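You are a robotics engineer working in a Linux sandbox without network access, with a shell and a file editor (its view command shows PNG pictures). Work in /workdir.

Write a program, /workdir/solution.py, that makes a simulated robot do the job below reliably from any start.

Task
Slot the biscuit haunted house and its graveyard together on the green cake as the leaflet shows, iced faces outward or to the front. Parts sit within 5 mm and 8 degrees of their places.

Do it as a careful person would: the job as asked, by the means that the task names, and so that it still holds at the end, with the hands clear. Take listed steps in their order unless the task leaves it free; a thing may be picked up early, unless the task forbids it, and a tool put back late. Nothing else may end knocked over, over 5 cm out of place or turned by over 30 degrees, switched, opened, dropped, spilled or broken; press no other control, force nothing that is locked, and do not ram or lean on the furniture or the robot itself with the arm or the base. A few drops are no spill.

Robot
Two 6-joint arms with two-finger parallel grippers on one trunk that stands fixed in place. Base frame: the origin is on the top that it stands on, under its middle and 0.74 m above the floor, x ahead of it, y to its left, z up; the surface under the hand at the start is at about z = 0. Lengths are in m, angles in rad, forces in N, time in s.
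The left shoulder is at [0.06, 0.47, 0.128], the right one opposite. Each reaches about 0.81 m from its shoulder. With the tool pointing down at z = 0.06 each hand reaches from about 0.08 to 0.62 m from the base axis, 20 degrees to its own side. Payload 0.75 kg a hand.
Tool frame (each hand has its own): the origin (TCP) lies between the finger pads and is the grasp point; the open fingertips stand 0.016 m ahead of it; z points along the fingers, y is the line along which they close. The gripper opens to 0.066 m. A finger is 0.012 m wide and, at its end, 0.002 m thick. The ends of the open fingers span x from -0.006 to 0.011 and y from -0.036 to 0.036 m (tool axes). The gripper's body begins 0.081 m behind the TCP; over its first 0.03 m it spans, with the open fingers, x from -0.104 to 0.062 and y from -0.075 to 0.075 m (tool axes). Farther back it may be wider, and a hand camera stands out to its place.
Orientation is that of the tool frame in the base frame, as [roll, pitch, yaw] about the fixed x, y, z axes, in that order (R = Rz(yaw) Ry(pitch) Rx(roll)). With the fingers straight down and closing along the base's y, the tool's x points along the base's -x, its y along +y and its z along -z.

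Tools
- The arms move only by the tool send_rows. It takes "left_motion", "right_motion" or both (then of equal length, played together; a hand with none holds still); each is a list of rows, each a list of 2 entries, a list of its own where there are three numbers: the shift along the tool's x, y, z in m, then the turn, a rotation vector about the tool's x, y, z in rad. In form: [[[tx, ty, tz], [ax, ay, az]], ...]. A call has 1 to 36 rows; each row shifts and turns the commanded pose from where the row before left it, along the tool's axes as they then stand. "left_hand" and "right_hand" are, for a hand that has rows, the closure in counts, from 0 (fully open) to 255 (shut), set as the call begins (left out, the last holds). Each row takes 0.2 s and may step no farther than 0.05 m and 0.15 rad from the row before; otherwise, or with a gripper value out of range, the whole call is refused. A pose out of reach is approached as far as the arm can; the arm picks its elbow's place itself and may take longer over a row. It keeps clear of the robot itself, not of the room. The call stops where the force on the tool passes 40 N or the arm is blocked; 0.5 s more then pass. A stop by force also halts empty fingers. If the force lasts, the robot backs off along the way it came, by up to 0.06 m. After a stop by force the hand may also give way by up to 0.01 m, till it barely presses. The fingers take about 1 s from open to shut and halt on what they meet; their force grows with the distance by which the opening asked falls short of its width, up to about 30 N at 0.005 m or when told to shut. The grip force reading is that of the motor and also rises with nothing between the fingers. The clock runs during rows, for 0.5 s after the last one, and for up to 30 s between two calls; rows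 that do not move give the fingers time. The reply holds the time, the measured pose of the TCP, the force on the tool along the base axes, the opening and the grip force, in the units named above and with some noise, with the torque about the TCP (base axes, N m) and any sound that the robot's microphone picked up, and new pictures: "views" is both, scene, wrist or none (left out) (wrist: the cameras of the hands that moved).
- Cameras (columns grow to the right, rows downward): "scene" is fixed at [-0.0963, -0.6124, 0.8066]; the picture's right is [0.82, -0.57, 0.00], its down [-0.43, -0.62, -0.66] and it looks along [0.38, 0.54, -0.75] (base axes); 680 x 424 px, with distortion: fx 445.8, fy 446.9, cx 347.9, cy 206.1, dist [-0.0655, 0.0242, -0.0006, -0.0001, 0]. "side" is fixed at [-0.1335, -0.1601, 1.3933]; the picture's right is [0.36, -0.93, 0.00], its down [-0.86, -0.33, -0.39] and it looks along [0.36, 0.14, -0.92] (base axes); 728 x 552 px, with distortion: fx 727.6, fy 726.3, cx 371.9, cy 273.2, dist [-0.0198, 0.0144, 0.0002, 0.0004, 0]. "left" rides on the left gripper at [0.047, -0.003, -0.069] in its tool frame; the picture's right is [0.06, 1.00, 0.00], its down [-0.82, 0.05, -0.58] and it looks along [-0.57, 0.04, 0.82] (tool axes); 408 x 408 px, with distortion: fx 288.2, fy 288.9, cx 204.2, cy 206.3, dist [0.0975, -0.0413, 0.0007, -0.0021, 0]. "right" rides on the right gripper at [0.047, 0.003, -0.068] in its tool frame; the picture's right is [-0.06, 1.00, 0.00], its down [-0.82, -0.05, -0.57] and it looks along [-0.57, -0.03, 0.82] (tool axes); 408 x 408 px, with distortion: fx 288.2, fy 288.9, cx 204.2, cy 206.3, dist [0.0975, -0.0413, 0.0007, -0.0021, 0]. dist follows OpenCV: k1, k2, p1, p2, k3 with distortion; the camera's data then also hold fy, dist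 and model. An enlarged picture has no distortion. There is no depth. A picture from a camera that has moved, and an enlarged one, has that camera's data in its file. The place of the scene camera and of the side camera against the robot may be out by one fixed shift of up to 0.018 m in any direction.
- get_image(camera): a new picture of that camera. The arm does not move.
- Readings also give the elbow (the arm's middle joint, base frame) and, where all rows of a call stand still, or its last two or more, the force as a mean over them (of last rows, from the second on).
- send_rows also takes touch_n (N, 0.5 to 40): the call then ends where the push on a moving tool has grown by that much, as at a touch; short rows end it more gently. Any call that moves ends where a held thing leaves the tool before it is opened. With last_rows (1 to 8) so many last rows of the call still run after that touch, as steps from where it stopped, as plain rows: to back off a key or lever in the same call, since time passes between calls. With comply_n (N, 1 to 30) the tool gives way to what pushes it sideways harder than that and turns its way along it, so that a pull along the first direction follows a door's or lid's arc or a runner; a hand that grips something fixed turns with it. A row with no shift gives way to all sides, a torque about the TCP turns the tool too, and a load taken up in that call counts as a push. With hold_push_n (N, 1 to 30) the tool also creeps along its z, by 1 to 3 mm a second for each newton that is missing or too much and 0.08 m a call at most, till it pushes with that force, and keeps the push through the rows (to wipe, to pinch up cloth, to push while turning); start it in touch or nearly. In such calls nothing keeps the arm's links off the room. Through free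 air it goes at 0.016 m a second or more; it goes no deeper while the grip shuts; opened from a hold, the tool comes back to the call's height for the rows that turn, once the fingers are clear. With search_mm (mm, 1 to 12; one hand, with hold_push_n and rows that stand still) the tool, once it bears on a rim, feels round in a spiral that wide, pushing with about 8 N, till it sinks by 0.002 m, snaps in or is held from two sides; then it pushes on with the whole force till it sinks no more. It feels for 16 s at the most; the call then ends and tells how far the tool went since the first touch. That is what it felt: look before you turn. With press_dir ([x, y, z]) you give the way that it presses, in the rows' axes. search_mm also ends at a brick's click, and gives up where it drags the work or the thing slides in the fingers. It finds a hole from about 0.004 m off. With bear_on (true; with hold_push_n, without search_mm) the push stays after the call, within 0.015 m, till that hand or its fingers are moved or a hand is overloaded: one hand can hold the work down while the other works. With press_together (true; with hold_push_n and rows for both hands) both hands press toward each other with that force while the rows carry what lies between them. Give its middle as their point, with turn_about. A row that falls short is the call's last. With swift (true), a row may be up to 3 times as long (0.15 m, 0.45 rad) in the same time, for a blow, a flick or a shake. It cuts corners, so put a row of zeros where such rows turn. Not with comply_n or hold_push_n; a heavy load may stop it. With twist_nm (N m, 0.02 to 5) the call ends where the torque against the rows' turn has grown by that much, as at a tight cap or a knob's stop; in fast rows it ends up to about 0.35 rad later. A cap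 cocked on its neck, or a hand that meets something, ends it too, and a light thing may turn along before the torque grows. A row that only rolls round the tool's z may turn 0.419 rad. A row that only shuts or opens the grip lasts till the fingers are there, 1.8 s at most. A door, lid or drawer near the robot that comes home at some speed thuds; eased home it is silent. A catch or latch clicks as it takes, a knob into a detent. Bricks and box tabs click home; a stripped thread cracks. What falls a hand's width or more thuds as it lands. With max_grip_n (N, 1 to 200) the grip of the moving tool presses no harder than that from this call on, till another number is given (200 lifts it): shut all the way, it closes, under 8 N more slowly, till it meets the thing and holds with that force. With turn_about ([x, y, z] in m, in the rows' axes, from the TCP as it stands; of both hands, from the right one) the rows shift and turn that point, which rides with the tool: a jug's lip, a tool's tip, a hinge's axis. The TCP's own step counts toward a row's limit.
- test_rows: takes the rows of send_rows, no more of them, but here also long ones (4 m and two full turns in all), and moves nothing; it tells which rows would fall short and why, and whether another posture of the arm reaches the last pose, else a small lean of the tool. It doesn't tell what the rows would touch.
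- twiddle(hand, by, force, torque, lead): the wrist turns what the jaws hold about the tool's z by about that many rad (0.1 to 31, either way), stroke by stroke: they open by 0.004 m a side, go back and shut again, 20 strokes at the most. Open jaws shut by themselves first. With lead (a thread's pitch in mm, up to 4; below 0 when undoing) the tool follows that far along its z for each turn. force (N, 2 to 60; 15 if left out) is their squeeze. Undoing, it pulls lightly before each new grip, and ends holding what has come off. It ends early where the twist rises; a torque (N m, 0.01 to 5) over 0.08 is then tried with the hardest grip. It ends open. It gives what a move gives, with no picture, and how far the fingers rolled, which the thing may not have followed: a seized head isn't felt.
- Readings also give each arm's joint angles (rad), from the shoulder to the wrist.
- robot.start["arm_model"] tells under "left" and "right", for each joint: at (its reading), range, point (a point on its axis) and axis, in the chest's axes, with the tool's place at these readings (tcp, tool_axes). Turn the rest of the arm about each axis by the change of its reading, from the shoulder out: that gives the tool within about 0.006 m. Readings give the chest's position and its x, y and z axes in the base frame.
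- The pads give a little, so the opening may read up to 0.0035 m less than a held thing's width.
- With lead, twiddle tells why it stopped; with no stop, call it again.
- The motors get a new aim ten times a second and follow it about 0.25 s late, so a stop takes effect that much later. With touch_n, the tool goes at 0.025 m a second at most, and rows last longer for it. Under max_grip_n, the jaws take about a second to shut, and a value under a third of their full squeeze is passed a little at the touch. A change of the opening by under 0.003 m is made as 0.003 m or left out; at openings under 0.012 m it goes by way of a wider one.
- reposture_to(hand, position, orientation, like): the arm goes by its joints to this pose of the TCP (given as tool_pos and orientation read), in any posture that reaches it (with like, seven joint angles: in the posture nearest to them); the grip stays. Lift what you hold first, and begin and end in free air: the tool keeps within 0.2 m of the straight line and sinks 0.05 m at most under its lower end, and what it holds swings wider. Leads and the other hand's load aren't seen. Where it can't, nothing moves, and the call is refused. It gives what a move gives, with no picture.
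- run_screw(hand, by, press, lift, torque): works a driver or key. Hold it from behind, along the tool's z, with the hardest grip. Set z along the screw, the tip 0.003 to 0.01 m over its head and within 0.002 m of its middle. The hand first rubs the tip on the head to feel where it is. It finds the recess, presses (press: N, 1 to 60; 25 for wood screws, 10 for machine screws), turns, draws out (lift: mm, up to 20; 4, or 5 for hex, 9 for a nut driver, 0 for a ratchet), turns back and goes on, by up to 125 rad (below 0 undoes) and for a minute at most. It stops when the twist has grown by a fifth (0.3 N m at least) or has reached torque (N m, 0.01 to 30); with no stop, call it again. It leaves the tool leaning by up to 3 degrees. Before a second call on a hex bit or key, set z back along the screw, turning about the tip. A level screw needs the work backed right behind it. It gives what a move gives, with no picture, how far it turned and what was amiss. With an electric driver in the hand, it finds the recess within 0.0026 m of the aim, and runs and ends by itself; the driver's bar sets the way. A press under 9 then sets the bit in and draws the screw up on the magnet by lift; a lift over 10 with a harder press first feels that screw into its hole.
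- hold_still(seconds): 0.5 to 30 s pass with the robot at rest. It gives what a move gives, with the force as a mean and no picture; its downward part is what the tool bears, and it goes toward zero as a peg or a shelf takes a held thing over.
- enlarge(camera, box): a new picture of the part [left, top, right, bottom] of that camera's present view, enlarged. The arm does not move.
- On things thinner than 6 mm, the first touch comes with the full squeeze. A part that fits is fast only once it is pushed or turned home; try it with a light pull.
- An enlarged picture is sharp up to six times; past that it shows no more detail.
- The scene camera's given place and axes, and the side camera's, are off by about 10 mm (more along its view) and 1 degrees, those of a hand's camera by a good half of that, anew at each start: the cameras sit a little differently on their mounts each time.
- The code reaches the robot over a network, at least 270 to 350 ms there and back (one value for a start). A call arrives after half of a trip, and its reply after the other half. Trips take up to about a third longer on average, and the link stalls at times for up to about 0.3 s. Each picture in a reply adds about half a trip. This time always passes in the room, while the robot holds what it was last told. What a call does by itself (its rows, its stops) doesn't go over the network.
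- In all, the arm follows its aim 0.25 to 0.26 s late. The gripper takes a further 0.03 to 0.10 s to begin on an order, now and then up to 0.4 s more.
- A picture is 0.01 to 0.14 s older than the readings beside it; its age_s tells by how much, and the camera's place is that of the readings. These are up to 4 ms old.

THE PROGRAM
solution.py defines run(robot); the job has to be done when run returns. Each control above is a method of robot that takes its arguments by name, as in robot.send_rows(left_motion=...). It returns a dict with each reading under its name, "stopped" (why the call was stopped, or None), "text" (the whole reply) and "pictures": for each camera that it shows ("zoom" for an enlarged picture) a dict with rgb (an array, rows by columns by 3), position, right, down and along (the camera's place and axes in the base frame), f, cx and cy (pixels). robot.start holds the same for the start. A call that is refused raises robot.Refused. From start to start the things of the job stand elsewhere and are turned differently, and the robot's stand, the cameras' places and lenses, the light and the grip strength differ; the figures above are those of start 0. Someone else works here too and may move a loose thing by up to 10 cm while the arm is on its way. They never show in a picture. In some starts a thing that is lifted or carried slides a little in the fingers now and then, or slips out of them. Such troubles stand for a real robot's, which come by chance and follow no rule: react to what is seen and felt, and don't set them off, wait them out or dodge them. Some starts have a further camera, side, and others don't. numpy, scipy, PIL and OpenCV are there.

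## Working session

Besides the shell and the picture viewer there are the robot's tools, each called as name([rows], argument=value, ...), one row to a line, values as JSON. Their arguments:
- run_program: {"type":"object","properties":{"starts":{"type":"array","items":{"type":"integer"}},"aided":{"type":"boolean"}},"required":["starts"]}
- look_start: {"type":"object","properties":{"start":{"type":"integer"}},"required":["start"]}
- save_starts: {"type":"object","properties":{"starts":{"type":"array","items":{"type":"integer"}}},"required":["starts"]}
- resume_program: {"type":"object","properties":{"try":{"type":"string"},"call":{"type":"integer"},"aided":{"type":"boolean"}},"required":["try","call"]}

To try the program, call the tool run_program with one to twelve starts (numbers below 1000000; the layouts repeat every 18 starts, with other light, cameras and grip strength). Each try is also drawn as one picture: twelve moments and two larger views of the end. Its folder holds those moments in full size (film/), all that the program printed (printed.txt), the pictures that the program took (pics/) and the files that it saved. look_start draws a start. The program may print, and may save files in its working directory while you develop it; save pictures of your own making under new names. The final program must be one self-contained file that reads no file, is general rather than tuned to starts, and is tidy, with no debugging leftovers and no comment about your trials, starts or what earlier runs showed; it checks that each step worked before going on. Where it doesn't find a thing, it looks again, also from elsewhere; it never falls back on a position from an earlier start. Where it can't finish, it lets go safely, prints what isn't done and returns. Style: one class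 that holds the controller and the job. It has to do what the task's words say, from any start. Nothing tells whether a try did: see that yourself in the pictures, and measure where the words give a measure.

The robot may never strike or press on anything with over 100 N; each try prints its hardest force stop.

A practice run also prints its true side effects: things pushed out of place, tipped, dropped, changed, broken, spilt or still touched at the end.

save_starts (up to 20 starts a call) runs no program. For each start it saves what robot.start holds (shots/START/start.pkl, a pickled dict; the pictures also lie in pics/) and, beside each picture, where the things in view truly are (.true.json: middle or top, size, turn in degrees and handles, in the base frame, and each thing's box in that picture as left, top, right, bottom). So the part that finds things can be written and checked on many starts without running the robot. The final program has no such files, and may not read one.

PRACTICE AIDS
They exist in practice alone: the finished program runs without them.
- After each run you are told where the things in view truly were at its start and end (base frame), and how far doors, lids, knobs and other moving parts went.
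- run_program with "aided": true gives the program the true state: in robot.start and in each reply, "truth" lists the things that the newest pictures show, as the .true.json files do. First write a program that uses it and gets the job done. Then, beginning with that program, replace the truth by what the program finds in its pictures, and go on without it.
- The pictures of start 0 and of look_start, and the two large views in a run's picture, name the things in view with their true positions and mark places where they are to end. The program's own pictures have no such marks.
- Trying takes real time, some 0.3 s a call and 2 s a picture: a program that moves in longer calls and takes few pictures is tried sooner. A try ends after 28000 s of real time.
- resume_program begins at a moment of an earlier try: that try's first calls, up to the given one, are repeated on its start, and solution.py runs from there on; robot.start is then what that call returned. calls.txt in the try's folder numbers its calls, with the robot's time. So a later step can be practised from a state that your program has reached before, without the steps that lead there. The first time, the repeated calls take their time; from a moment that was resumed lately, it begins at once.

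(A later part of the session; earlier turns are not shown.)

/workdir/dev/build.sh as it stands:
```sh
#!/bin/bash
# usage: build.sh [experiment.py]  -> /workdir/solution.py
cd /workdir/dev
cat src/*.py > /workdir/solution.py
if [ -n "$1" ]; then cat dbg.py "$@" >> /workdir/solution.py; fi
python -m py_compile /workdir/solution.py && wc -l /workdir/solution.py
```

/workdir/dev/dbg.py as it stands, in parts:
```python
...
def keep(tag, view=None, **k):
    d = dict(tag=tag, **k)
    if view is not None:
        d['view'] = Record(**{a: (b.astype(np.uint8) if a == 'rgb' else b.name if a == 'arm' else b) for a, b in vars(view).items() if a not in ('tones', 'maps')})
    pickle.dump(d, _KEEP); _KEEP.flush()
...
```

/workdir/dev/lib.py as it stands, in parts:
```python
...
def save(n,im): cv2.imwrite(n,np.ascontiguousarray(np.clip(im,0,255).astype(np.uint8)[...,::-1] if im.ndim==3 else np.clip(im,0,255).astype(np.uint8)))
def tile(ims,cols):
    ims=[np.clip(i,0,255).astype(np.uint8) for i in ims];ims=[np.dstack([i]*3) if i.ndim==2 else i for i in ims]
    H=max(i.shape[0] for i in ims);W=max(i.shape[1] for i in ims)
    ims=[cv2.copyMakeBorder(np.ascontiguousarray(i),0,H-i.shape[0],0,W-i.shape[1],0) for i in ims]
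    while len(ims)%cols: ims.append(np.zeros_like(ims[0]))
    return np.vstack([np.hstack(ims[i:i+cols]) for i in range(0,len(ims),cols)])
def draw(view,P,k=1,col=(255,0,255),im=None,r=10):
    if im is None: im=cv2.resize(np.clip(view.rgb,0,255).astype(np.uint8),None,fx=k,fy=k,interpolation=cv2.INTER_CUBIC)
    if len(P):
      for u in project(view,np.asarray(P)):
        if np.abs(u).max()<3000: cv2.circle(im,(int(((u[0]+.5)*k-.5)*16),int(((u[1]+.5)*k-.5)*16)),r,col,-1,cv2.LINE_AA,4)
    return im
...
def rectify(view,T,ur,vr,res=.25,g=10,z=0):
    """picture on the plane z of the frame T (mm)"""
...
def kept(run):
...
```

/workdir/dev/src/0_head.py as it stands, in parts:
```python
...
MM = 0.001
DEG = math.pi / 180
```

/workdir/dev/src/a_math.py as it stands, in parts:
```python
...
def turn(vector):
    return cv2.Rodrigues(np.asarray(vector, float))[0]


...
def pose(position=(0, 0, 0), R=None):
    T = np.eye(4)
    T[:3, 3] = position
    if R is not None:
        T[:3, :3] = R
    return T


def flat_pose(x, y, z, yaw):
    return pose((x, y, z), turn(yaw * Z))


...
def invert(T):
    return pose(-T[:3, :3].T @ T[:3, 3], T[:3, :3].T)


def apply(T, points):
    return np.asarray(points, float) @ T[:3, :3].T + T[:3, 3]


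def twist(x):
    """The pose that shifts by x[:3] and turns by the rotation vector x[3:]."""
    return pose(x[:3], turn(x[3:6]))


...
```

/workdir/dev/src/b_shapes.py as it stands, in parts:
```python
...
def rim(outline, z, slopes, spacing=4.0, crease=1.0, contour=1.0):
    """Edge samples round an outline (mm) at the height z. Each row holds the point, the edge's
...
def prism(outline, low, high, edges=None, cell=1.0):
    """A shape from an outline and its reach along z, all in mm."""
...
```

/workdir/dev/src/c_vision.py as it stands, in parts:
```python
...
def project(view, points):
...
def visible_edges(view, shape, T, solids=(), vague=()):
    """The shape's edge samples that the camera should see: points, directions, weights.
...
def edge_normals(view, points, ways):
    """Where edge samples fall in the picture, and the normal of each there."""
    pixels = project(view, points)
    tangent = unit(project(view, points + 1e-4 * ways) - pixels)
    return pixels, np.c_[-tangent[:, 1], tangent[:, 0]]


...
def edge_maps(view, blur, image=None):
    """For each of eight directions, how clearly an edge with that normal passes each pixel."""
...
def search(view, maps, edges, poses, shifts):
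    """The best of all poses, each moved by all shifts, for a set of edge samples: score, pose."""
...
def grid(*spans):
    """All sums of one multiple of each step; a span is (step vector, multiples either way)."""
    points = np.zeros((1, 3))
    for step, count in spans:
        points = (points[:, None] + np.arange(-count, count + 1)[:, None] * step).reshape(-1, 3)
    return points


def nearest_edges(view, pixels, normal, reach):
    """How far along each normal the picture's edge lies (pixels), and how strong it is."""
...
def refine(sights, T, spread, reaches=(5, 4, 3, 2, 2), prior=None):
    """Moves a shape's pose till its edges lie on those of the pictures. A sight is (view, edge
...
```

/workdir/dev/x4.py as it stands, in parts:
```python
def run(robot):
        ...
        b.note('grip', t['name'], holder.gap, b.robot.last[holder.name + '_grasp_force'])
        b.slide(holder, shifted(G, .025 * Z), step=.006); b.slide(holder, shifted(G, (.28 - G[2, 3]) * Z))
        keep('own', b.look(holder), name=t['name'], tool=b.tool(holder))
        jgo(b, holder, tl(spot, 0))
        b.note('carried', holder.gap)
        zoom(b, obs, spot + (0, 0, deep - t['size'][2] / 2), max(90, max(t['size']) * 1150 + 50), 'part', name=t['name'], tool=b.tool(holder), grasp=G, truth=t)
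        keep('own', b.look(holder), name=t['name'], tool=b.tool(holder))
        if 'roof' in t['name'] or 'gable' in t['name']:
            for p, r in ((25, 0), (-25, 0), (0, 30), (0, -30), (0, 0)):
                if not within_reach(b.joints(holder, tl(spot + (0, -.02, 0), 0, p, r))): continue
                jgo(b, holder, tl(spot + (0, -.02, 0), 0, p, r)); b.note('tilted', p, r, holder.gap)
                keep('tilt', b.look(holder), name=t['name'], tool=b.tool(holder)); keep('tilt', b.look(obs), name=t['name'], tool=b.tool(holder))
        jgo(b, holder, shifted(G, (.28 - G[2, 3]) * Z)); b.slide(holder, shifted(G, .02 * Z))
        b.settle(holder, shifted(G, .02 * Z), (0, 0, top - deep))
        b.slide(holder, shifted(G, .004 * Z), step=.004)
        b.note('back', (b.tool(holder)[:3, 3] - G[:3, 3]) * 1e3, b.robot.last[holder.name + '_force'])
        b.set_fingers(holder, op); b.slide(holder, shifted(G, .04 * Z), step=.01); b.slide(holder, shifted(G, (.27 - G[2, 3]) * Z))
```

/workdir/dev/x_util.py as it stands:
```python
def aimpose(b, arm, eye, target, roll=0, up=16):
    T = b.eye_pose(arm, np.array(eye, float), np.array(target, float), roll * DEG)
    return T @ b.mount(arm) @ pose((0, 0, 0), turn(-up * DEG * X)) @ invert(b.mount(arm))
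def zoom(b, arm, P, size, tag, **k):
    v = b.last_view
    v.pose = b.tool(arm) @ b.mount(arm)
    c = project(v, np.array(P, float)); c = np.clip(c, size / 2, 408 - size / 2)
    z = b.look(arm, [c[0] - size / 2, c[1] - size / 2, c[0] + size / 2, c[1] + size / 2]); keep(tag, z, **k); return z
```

View /tmp/a.png

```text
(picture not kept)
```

```bash
cd /workdir/dev; sed -i "s/for p, r in ((25, 0), (-25, 0), (0, 30), (0, -30), (0, 0)):/for p, r in ((25, 0), (-25, 0), (0, 30), (0, -30), (0, 0)):\n                if not within_reach(b.joints(holder, tl(spot + (0, -.02, 0), 0, p, r))): continue/" x4.py; ./build.sh x_cal.py x_util.py x4.py
```

```text
866 /workdir/solution.py
```

run_program(starts=[0], aided=true)

```text
start 0: the program ran to its end; ended at 469 s after 173 calls; force stops 0; side effects: none; picture: runs/014_start0/film.png
truly, at the start (base frame, m): gingerbread house front middle [0.432, 0.345, 0.078], turned -91.0 degrees; gingerbread side wall middle [0.283, 0.41, 0.047], turned -91.0 degrees; gingerbread side wall middle [0.281, 0.286, 0.047], turned -91.0 degrees; split tree biscuit middle [0.358, 0.406, 0.057], turned -91.0 degrees; pointed tree biscuit middle [0.356, 0.286, 0.055], turned -91.0 degrees; ghost biscuit middle [0.211, 0.257, 0.041], turned -91.0 degrees; gravestone biscuit middle [0.214, 0.445, 0.035], turned -91.0 degrees; gravestone biscuit middle [0.213, 0.383, 0.035], turned -91.0 degrees; gravestone biscuit middle [0.212, 0.321, 0.035], turned -91.0 degrees; plain gingerbread gable middle [0.45, -0.32, 0.078], turned -90.0 degrees; bat biscuit middle [0.285, -0.32, 0.041], turned -90.0 degrees; roof biscuit middle [0.34, -0.32, 0.053], turned -90.0 degrees; roof biscuit middle [0.395, -0.32, 0.053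], turned -90.0 degrees; sugar pumpkin middle [0.304, -0.503, 0.023], turned -19.0 degrees; fence biscuit middle [0.23, -0.235, 0.032], turned -90.0 degrees; fence biscuit middle [0.23, -0.328, 0.032], turned -90.0 degrees
truly, at the end (base frame, m): gingerbread house front middle [0.432, 0.345, 0.078], turned -91.0 degrees; gingerbread side wall middle [0.283, 0.41, 0.047], turned -91.0 degrees; gingerbread side wall middle [0.281, 0.286, 0.047], turned -91.0 degrees; split tree biscuit middle [0.358, 0.406, 0.057], turned -91.0 degrees; pointed tree biscuit middle [0.356, 0.286, 0.055], turned -91.0 degrees; ghost biscuit middle [0.211, 0.257, 0.041], turned -91.0 degrees; gravestone biscuit middle [0.214, 0.445, 0.035], turned -91.0 degrees; gravestone biscuit middle [0.213, 0.383, 0.035], turned -91.0 degrees; gravestone biscuit middle [0.212, 0.321, 0.035], turned -91.0 degrees; plain gingerbread gable middle [0.451, -0.32, 0.078], turned -90.0 degrees; bat biscuit middle [0.286, -0.316, 0.049], turned -90.0 degrees; roof biscuit middle [0.342, -0.32, 0.053], turned -90.0 degrees; roof biscuit middle [0.395, -0.32, 0.053], turned -90.0 degrees; sugar pumpkin middle [0.303, -0.504, 0.012], turned -2.0 degrees; fence biscuit middle [0.231, -0.239, 0.04], turned -90.0 degrees; fence biscuit middle [0.23, -0.328, 0.032], turned -90.0 degrees
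```

```bash
cd /workdir/runs; grep -v "errors\|miss\|cake\|settle" 014_start0/log.txt | cut -c1-150; cd ../dev; cat > /tmp/t.py <<'EOF'
import sys;sys.path.insert(0,'/workdir/dev')
from lib import *
K=kept('014_start0');ims=[]
for d in K:
    if d['tag']!='part': continue
    t=d['truth'];h=t['size'][2]*1e3;w=t['size'][0]*1e3;pk='pump' in t['name']
    P=pose((t['centre'][0]-.004,t['centre'][1],0 if pk else .006),turn((t['yaw']+90 if not pk else 90)*DEG*Z)@np.array([[0,0,-1],[-1,0,0],[0,1,0.]]))
    G=invert(d['grasp'])@P;G[1,3]=0;T=d['tool']@G
    zs=np.sign(apply(invert(T),d['view'].pose[:3,3])[2]);print(t['name'],zs)
    ims.append(rectify(d['view'],T,(-w/2-8,w/2+8),(-8,h+8),.15 if w<70 else .22,10,0 if pk else 3.5*zs))
a=np.hstack([cv2.copyMakeBorder(i,0,740-i.shape[0],0,0,0) for i in ims[:2]]);b=np.hstack([cv2.copyMakeBorder(i,0,500-i.shape[0],0,0,0) for i in ims[2:]])
save('/tmp/a.png',255*(tile([a,b],1)[:1240]/255)**.75)
EOF
python /tmp/t.py
```

```text
31 grip plain gingerbread gable 0.0043 9.5
35 carried 0.0043
38 tilted -25 0 0.0043
41 tilted 0 -30 0.0043
44 tilted 0 0 0.0043
59 back [-0.28 -0.35  6.76] [-3.3, -1.0, -2.7]
69 grip bat biscuit 0.0051 4.2
73 carried 0.0051
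83 back [0.5  1.9  5.86] [0.9, 0.9, 4.5]
93 grip roof biscuit 0.0035 4.4
97 carried 0.0035
100 tilted -25 0 0.0035
103 tilted 0 -30 0.0035
106 tilted 0 0 0.0035
115 back [ 0.69 -0.53  3.38] [2.7, 2.4, 0.5]
126 grip sugar pumpkin 0.0238 1.5
130 carried 0.0246
145 back [ 0.14 -0.13  5.95] [1.9, 1.2, 2.5]
156 grip fence biscuit 0.0043 5.0
160 carried 0.0043
170 back [ 0.98 -0.11  4.89] [-3.9, -6.0, -3.1]
plain gingerbread gable 1.0
bat biscuit 1.0
roof biscuit 1.0
sugar pumpkin -1.0
fence biscuit 1.0
```

View /tmp/a.png

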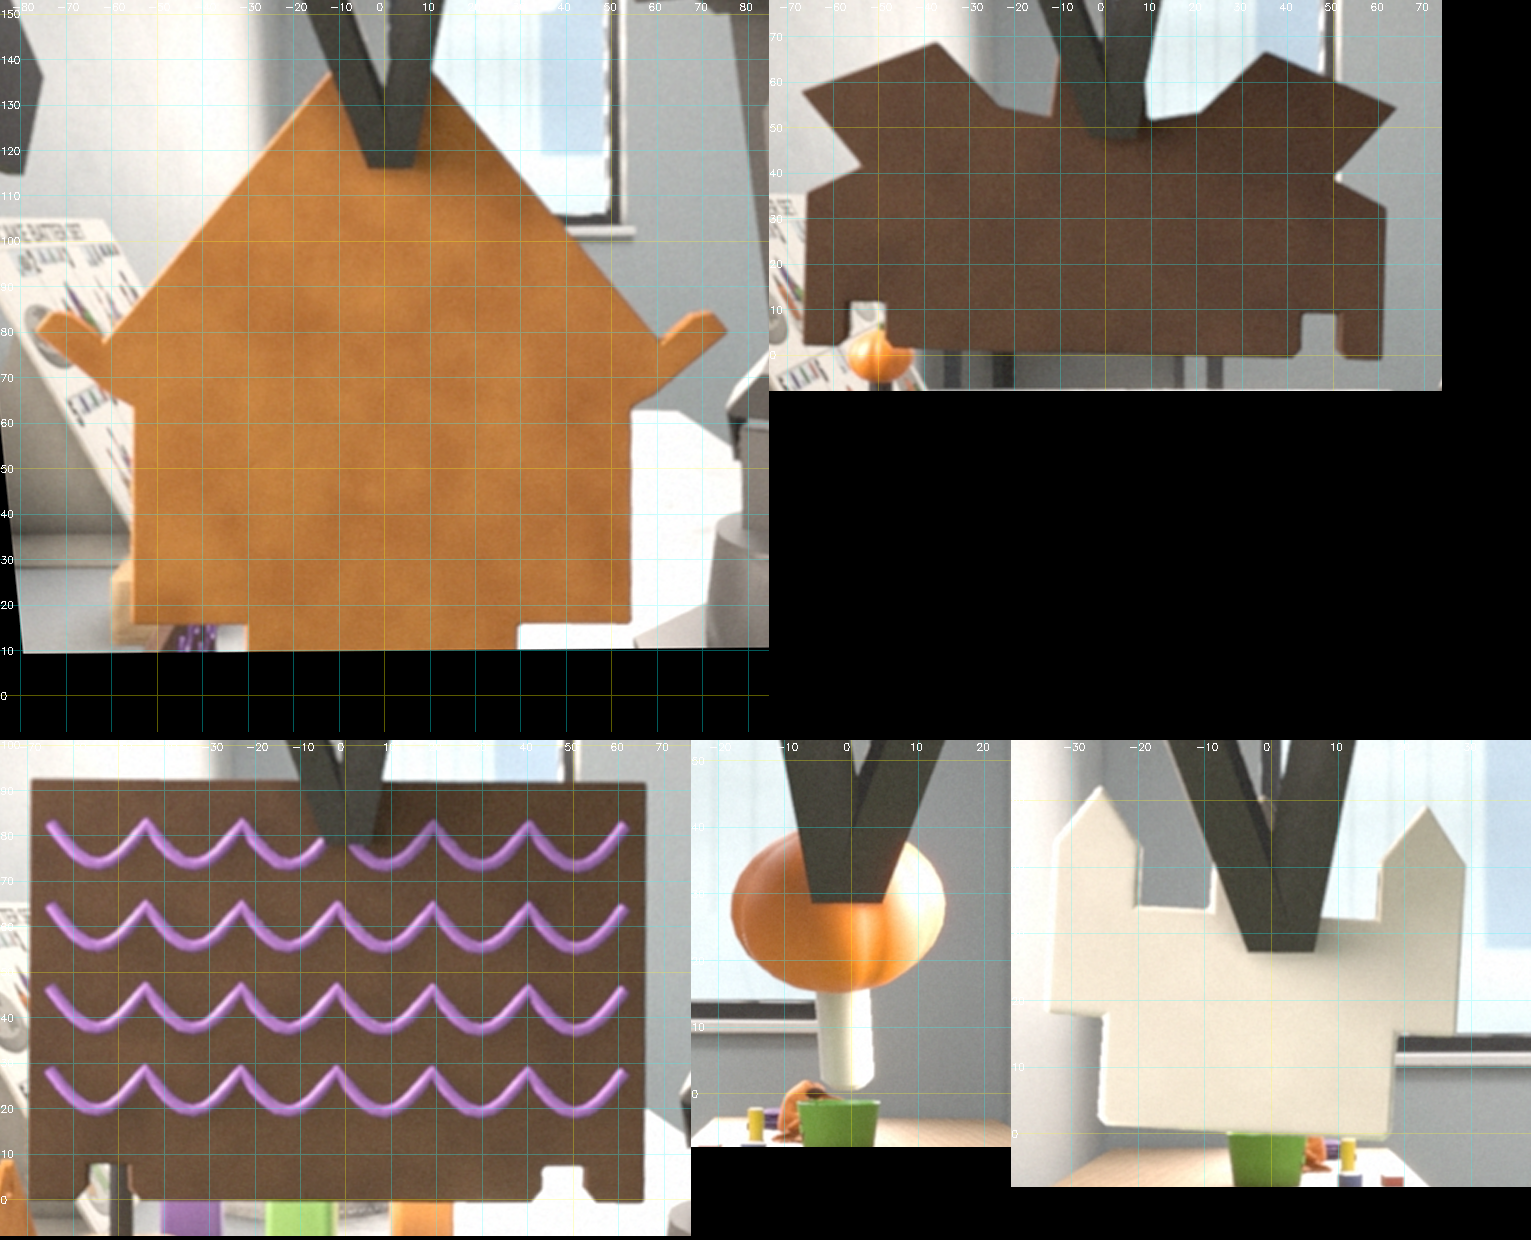

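```bash
cd /workdir/dev
cat > /tmp/t.py <<'EOF'
import sys;sys.path.insert(0,'/workdir/dev')
from lib import *
K=kept('014_start0');T=[d for d in K if d['tag']=='tilt']
save('/tmp/a.png',tile([cv2.resize(d['view'].rgb,(264,264),interpolation=cv2.INTER_AREA) for d in T[0::2]+T[1::2]],6))
EOF
python /tmp/t.py
```

```text
(no output)
```

View /tmp/a.png

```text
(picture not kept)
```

```bash
cd /workdir/dev
cat > fitout.py <<'EOF'
from lib import *
from scipy.optimize import least_squares
H={'gable':[(30,0),(30,16),(55,16),(55,64),(59,65.8),(76.4,80.3),(72.3,84.7),(68.5,84.4),(61,78),(5.5,144.5),(4,142.5),(4,129.5)],
'wall':[(25,0),(25,16),(45.5,16),(45.5,82)],
'split':[(18,0),(18,16),(24.5,16),(14,45.5),(26.5,57.5),(42,60),(40,68.7),(26,69.7),(31.7,89.5),(23,91),(14,72),(12.5,101.5),(6,101.5),(4,98),(4,51.7)],
'pointed':[(4,35.7),(4,2.5),(6,0),(24.5,0),(14,29.5),(26.5,41.7),(42,44),(40,52.7),(26,53.7),(31.7,73.5),(23,75),(14,56),(12,86),(0,98)],
'ghost':[(12,0),(12,16),(17.8,16),(14,35.5),(21.5,45.7),(12.8,50),(11.5,62),(6,68),(0,70)],
'grave':[(12,0),(12,16),(16,16),(16,42),(14,50),(8,56),(0,58)],
'fence':[(22,0),(22,16),(31,16),(31,42),(24.7,51),(18.5,42),(18.5,33),(6,33),(6,42),(0,51)],
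'bat':[(44.5,0),(46,1.7),(46,10),(54,10),(54,1.7),(55.5,0),(64,0),(64,34),(52,40),(66,56),(36.5,67.5),(22,53),(10.5,52),(9,70),(4,62)],
'roof':[(42.8,0),(45.5,3.5),(45.5,8),(54.5,8),(54.5,3.5),(57.2,0),(68,0),(68,93)]}
def full(h):
    h=np.array(h,float);m=h[::-1]*(-1,1);return np.vstack([h,m[m[:,0]!=0]])
ims=[]
for d in kept('010_start0')+kept('014_start0'):
    if d['tag']!='part' or 'pump' in d['name']: continue
    t=d['truth'];k=[k for k in H if k in t['name'].replace('front','gable')][0];v=d['view']
    P=pose((t['centre'][0]-.004,t['centre'][1],.006),turn((t['yaw']+90)*DEG*Z)@np.array([[0,0,-1],[-1,0,0],[0,1,0.]]))
    G=invert(d['grasp'])@P;G[1,3]=0;T=d['tool']@G
    h0=np.array(H[k],float);h=h0.copy();fixed=h0[:,0]==0
    fing=[(prism(np.array([(-1,17.5),(10.3,17.5),(24,-31),(30,-60),(-27,-60),(-26,-44)])[::-1]*(1,-1),-10,10),d['tool']@np.array([[1,0,0,0],[0,0,1,0],[0,-1,0,0],[0,0,0,1.]]))]
    def shape(h):
        o=full(h);return prism(o,-3.5,3.5,np.vstack([rim(o,3.1,(0,90),1.5,crease=0),rim(o,-3.1,(180,90),1.5,crease=0)]))
    S=shape(h);_,T=search(v,edge_maps(v,1.5),visible_edges(v,S,T,vague=fing),[T@twist(np.r_[0,0,0,0,0,a*DEG]) for a in np.arange(-4,4.1,1)],grid((T[:3,0]*.5*MM,12),(T[:3,1]*.5*MM,8)))
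    for it,reach in enumerate((4,3,3,2,2)):
        S=shape(h);e=visible_edges(v,S,T,vague=fing);T=refine([(v,e)],T,[.01,.01,.0003,.01,.01,.05],(reach,reach)).pose
        pts,ways,w=visible_edges(v,S,T,vague=fing);px,n=edge_normals(v,apply(T,pts),ways@T[:3,:3].T);off,st=nearest_edges(v,px,n,reach);tg=px+off[:,None]*n
        o=full(h);a=o;b=np.roll(o,-1,0);p2=pts[:,:2]/MM
        tt=np.clip(((p2[:,None]-a)*(b-a)).sum(2)/((b-a)**2).sum(1),0,1);seg=np.linalg.norm(a+tt[...,None]*(b-a)-p2[:,None],axis=2).argmin(1);tt=tt[np.arange(len(seg)),seg]
        def f(x):
            hh=x.reshape(-1,2).copy();hh[fixed,0]=0;o=full(hh);p=o[seg]+tt[:,None]*(np.roll(o,-1,0)-o)[seg]
            return np.r_[((project(v,apply(T,np.c_[p*MM,pts[:,2]]))-tg)*n).sum(1)*(st>.05),(x-h0.ravel())*.5]
        h=least_squares(f,h.ravel(),loss='cauchy',f_scale=.6).x.reshape(-1,2);h[fixed,0]=0
    print(k,[(round(float(a),1),round(float(b),1)) for a,b in h])
    ims.append(draw(v,apply(T,pts),1,r=7))
save('/tmp/a.png',tile(ims,4)[:, :])
K=kept('014_start0');ims=[]
for d in K:
    if d['tag']=='rack':
        c=(.33,.345) if d['side']>0 else (.345,-.32)
        ims.append(rectify(d['view'],flat_pose(c[0]-.004,c[1],0,-math.pi/2-(DEG if d['side']>0 else 0)),(-150,150),(-170,170),.75,20,22))
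save('/tmp/b.png',tile(ims,4))
EOF
python fitout.py
```

```text
gable [(29.7, -0.1), (29.8, 16.0), (54.7, 16.1), (54.8, 63.7), (59.4, 66.1), (76.4, 80.3), (72.7, 84.6), (69.0, 83.6), (61.7, 77.4), (5.4, 144.4), (4.0, 142.5), (4.0, 129.5)]
wall [(24.7, -0.1), (24.9, 16.0), (45.3, 16.1), (45.6, 82.0)]
split [(17.8, -0.0), (17.8, 15.9), (24.7, 16.0), (13.9, 45.7), (26.9, 57.8), (41.8, 59.7), (39.9, 68.6), (25.9, 69.7), (31.8, 89.7), (23.2, 91.6), (13.9, 73.1), (11.9, 101.6), (6.2, 101.8), (4.3, 98.3), (4.1, 51.7)]
pointed [(4.1, 35.8), (4.2, 2.8), (6.1, -0.0), (24.8, -0.1), (13.9, 29.8), (26.9, 41.8), (41.8, 43.8), (39.8, 52.7), (25.9, 53.7), (31.8, 73.7), (23.1, 75.6), (13.9, 57.3), (11.7, 86.0), (0.0, 98.0)]
ghost [(11.9, -0.0), (12.0, 16.1), (17.9, 16.1), (13.9, 35.6), (21.8, 45.6), (12.9, 49.7), (11.8, 62.0), (6.0, 68.0), (0.0, 70.0)]
grave [(11.7, -0.0), (11.9, 16.3), (15.9, 16.1), (16.0, 41.8), (14.0, 50.0), (8.0, 56.0), (0.0, 58.0)]
gable [(29.6, 0.0), (29.7, 16.0), (54.8, 15.9), (54.8, 63.8), (59.7, 66.3), (76.4, 80.3), (73.5, 83.7), (68.2, 83.0), (62.0, 77.2), (5.3, 144.4), (4.0, 142.5), (4.0, 129.5)]
bat [(44.0, -0.1), (45.8, 2.0), (46.0, 10.1), (55.0, 10.0), (55.3, 2.0), (56.2, 0.1), (63.9, 0.0), (64.1, 33.6), (51.8, 39.8), (65.9, 56.0), (36.5, 67.7), (22.5, 53.7), (10.6, 51.8), (8.6, 70.0), (4.0, 62.0)]
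roof [(43.1, 0.1), (45.2, 3.1), (45.3, 8.0), (55.4, 8.3), (56.4, 1.5), (57.4, 0.1), (68.0, -0.1), (68.0, 92.9)]
fence [(21.6, -0.0), (22.1, 16.0), (31.1, 16.0), (30.9, 42.1), (24.8, 50.7), (18.4, 42.1), (18.3, 33.1), (6.1, 33.3), (6.1, 42.0), (0.0, 51.0)]
```

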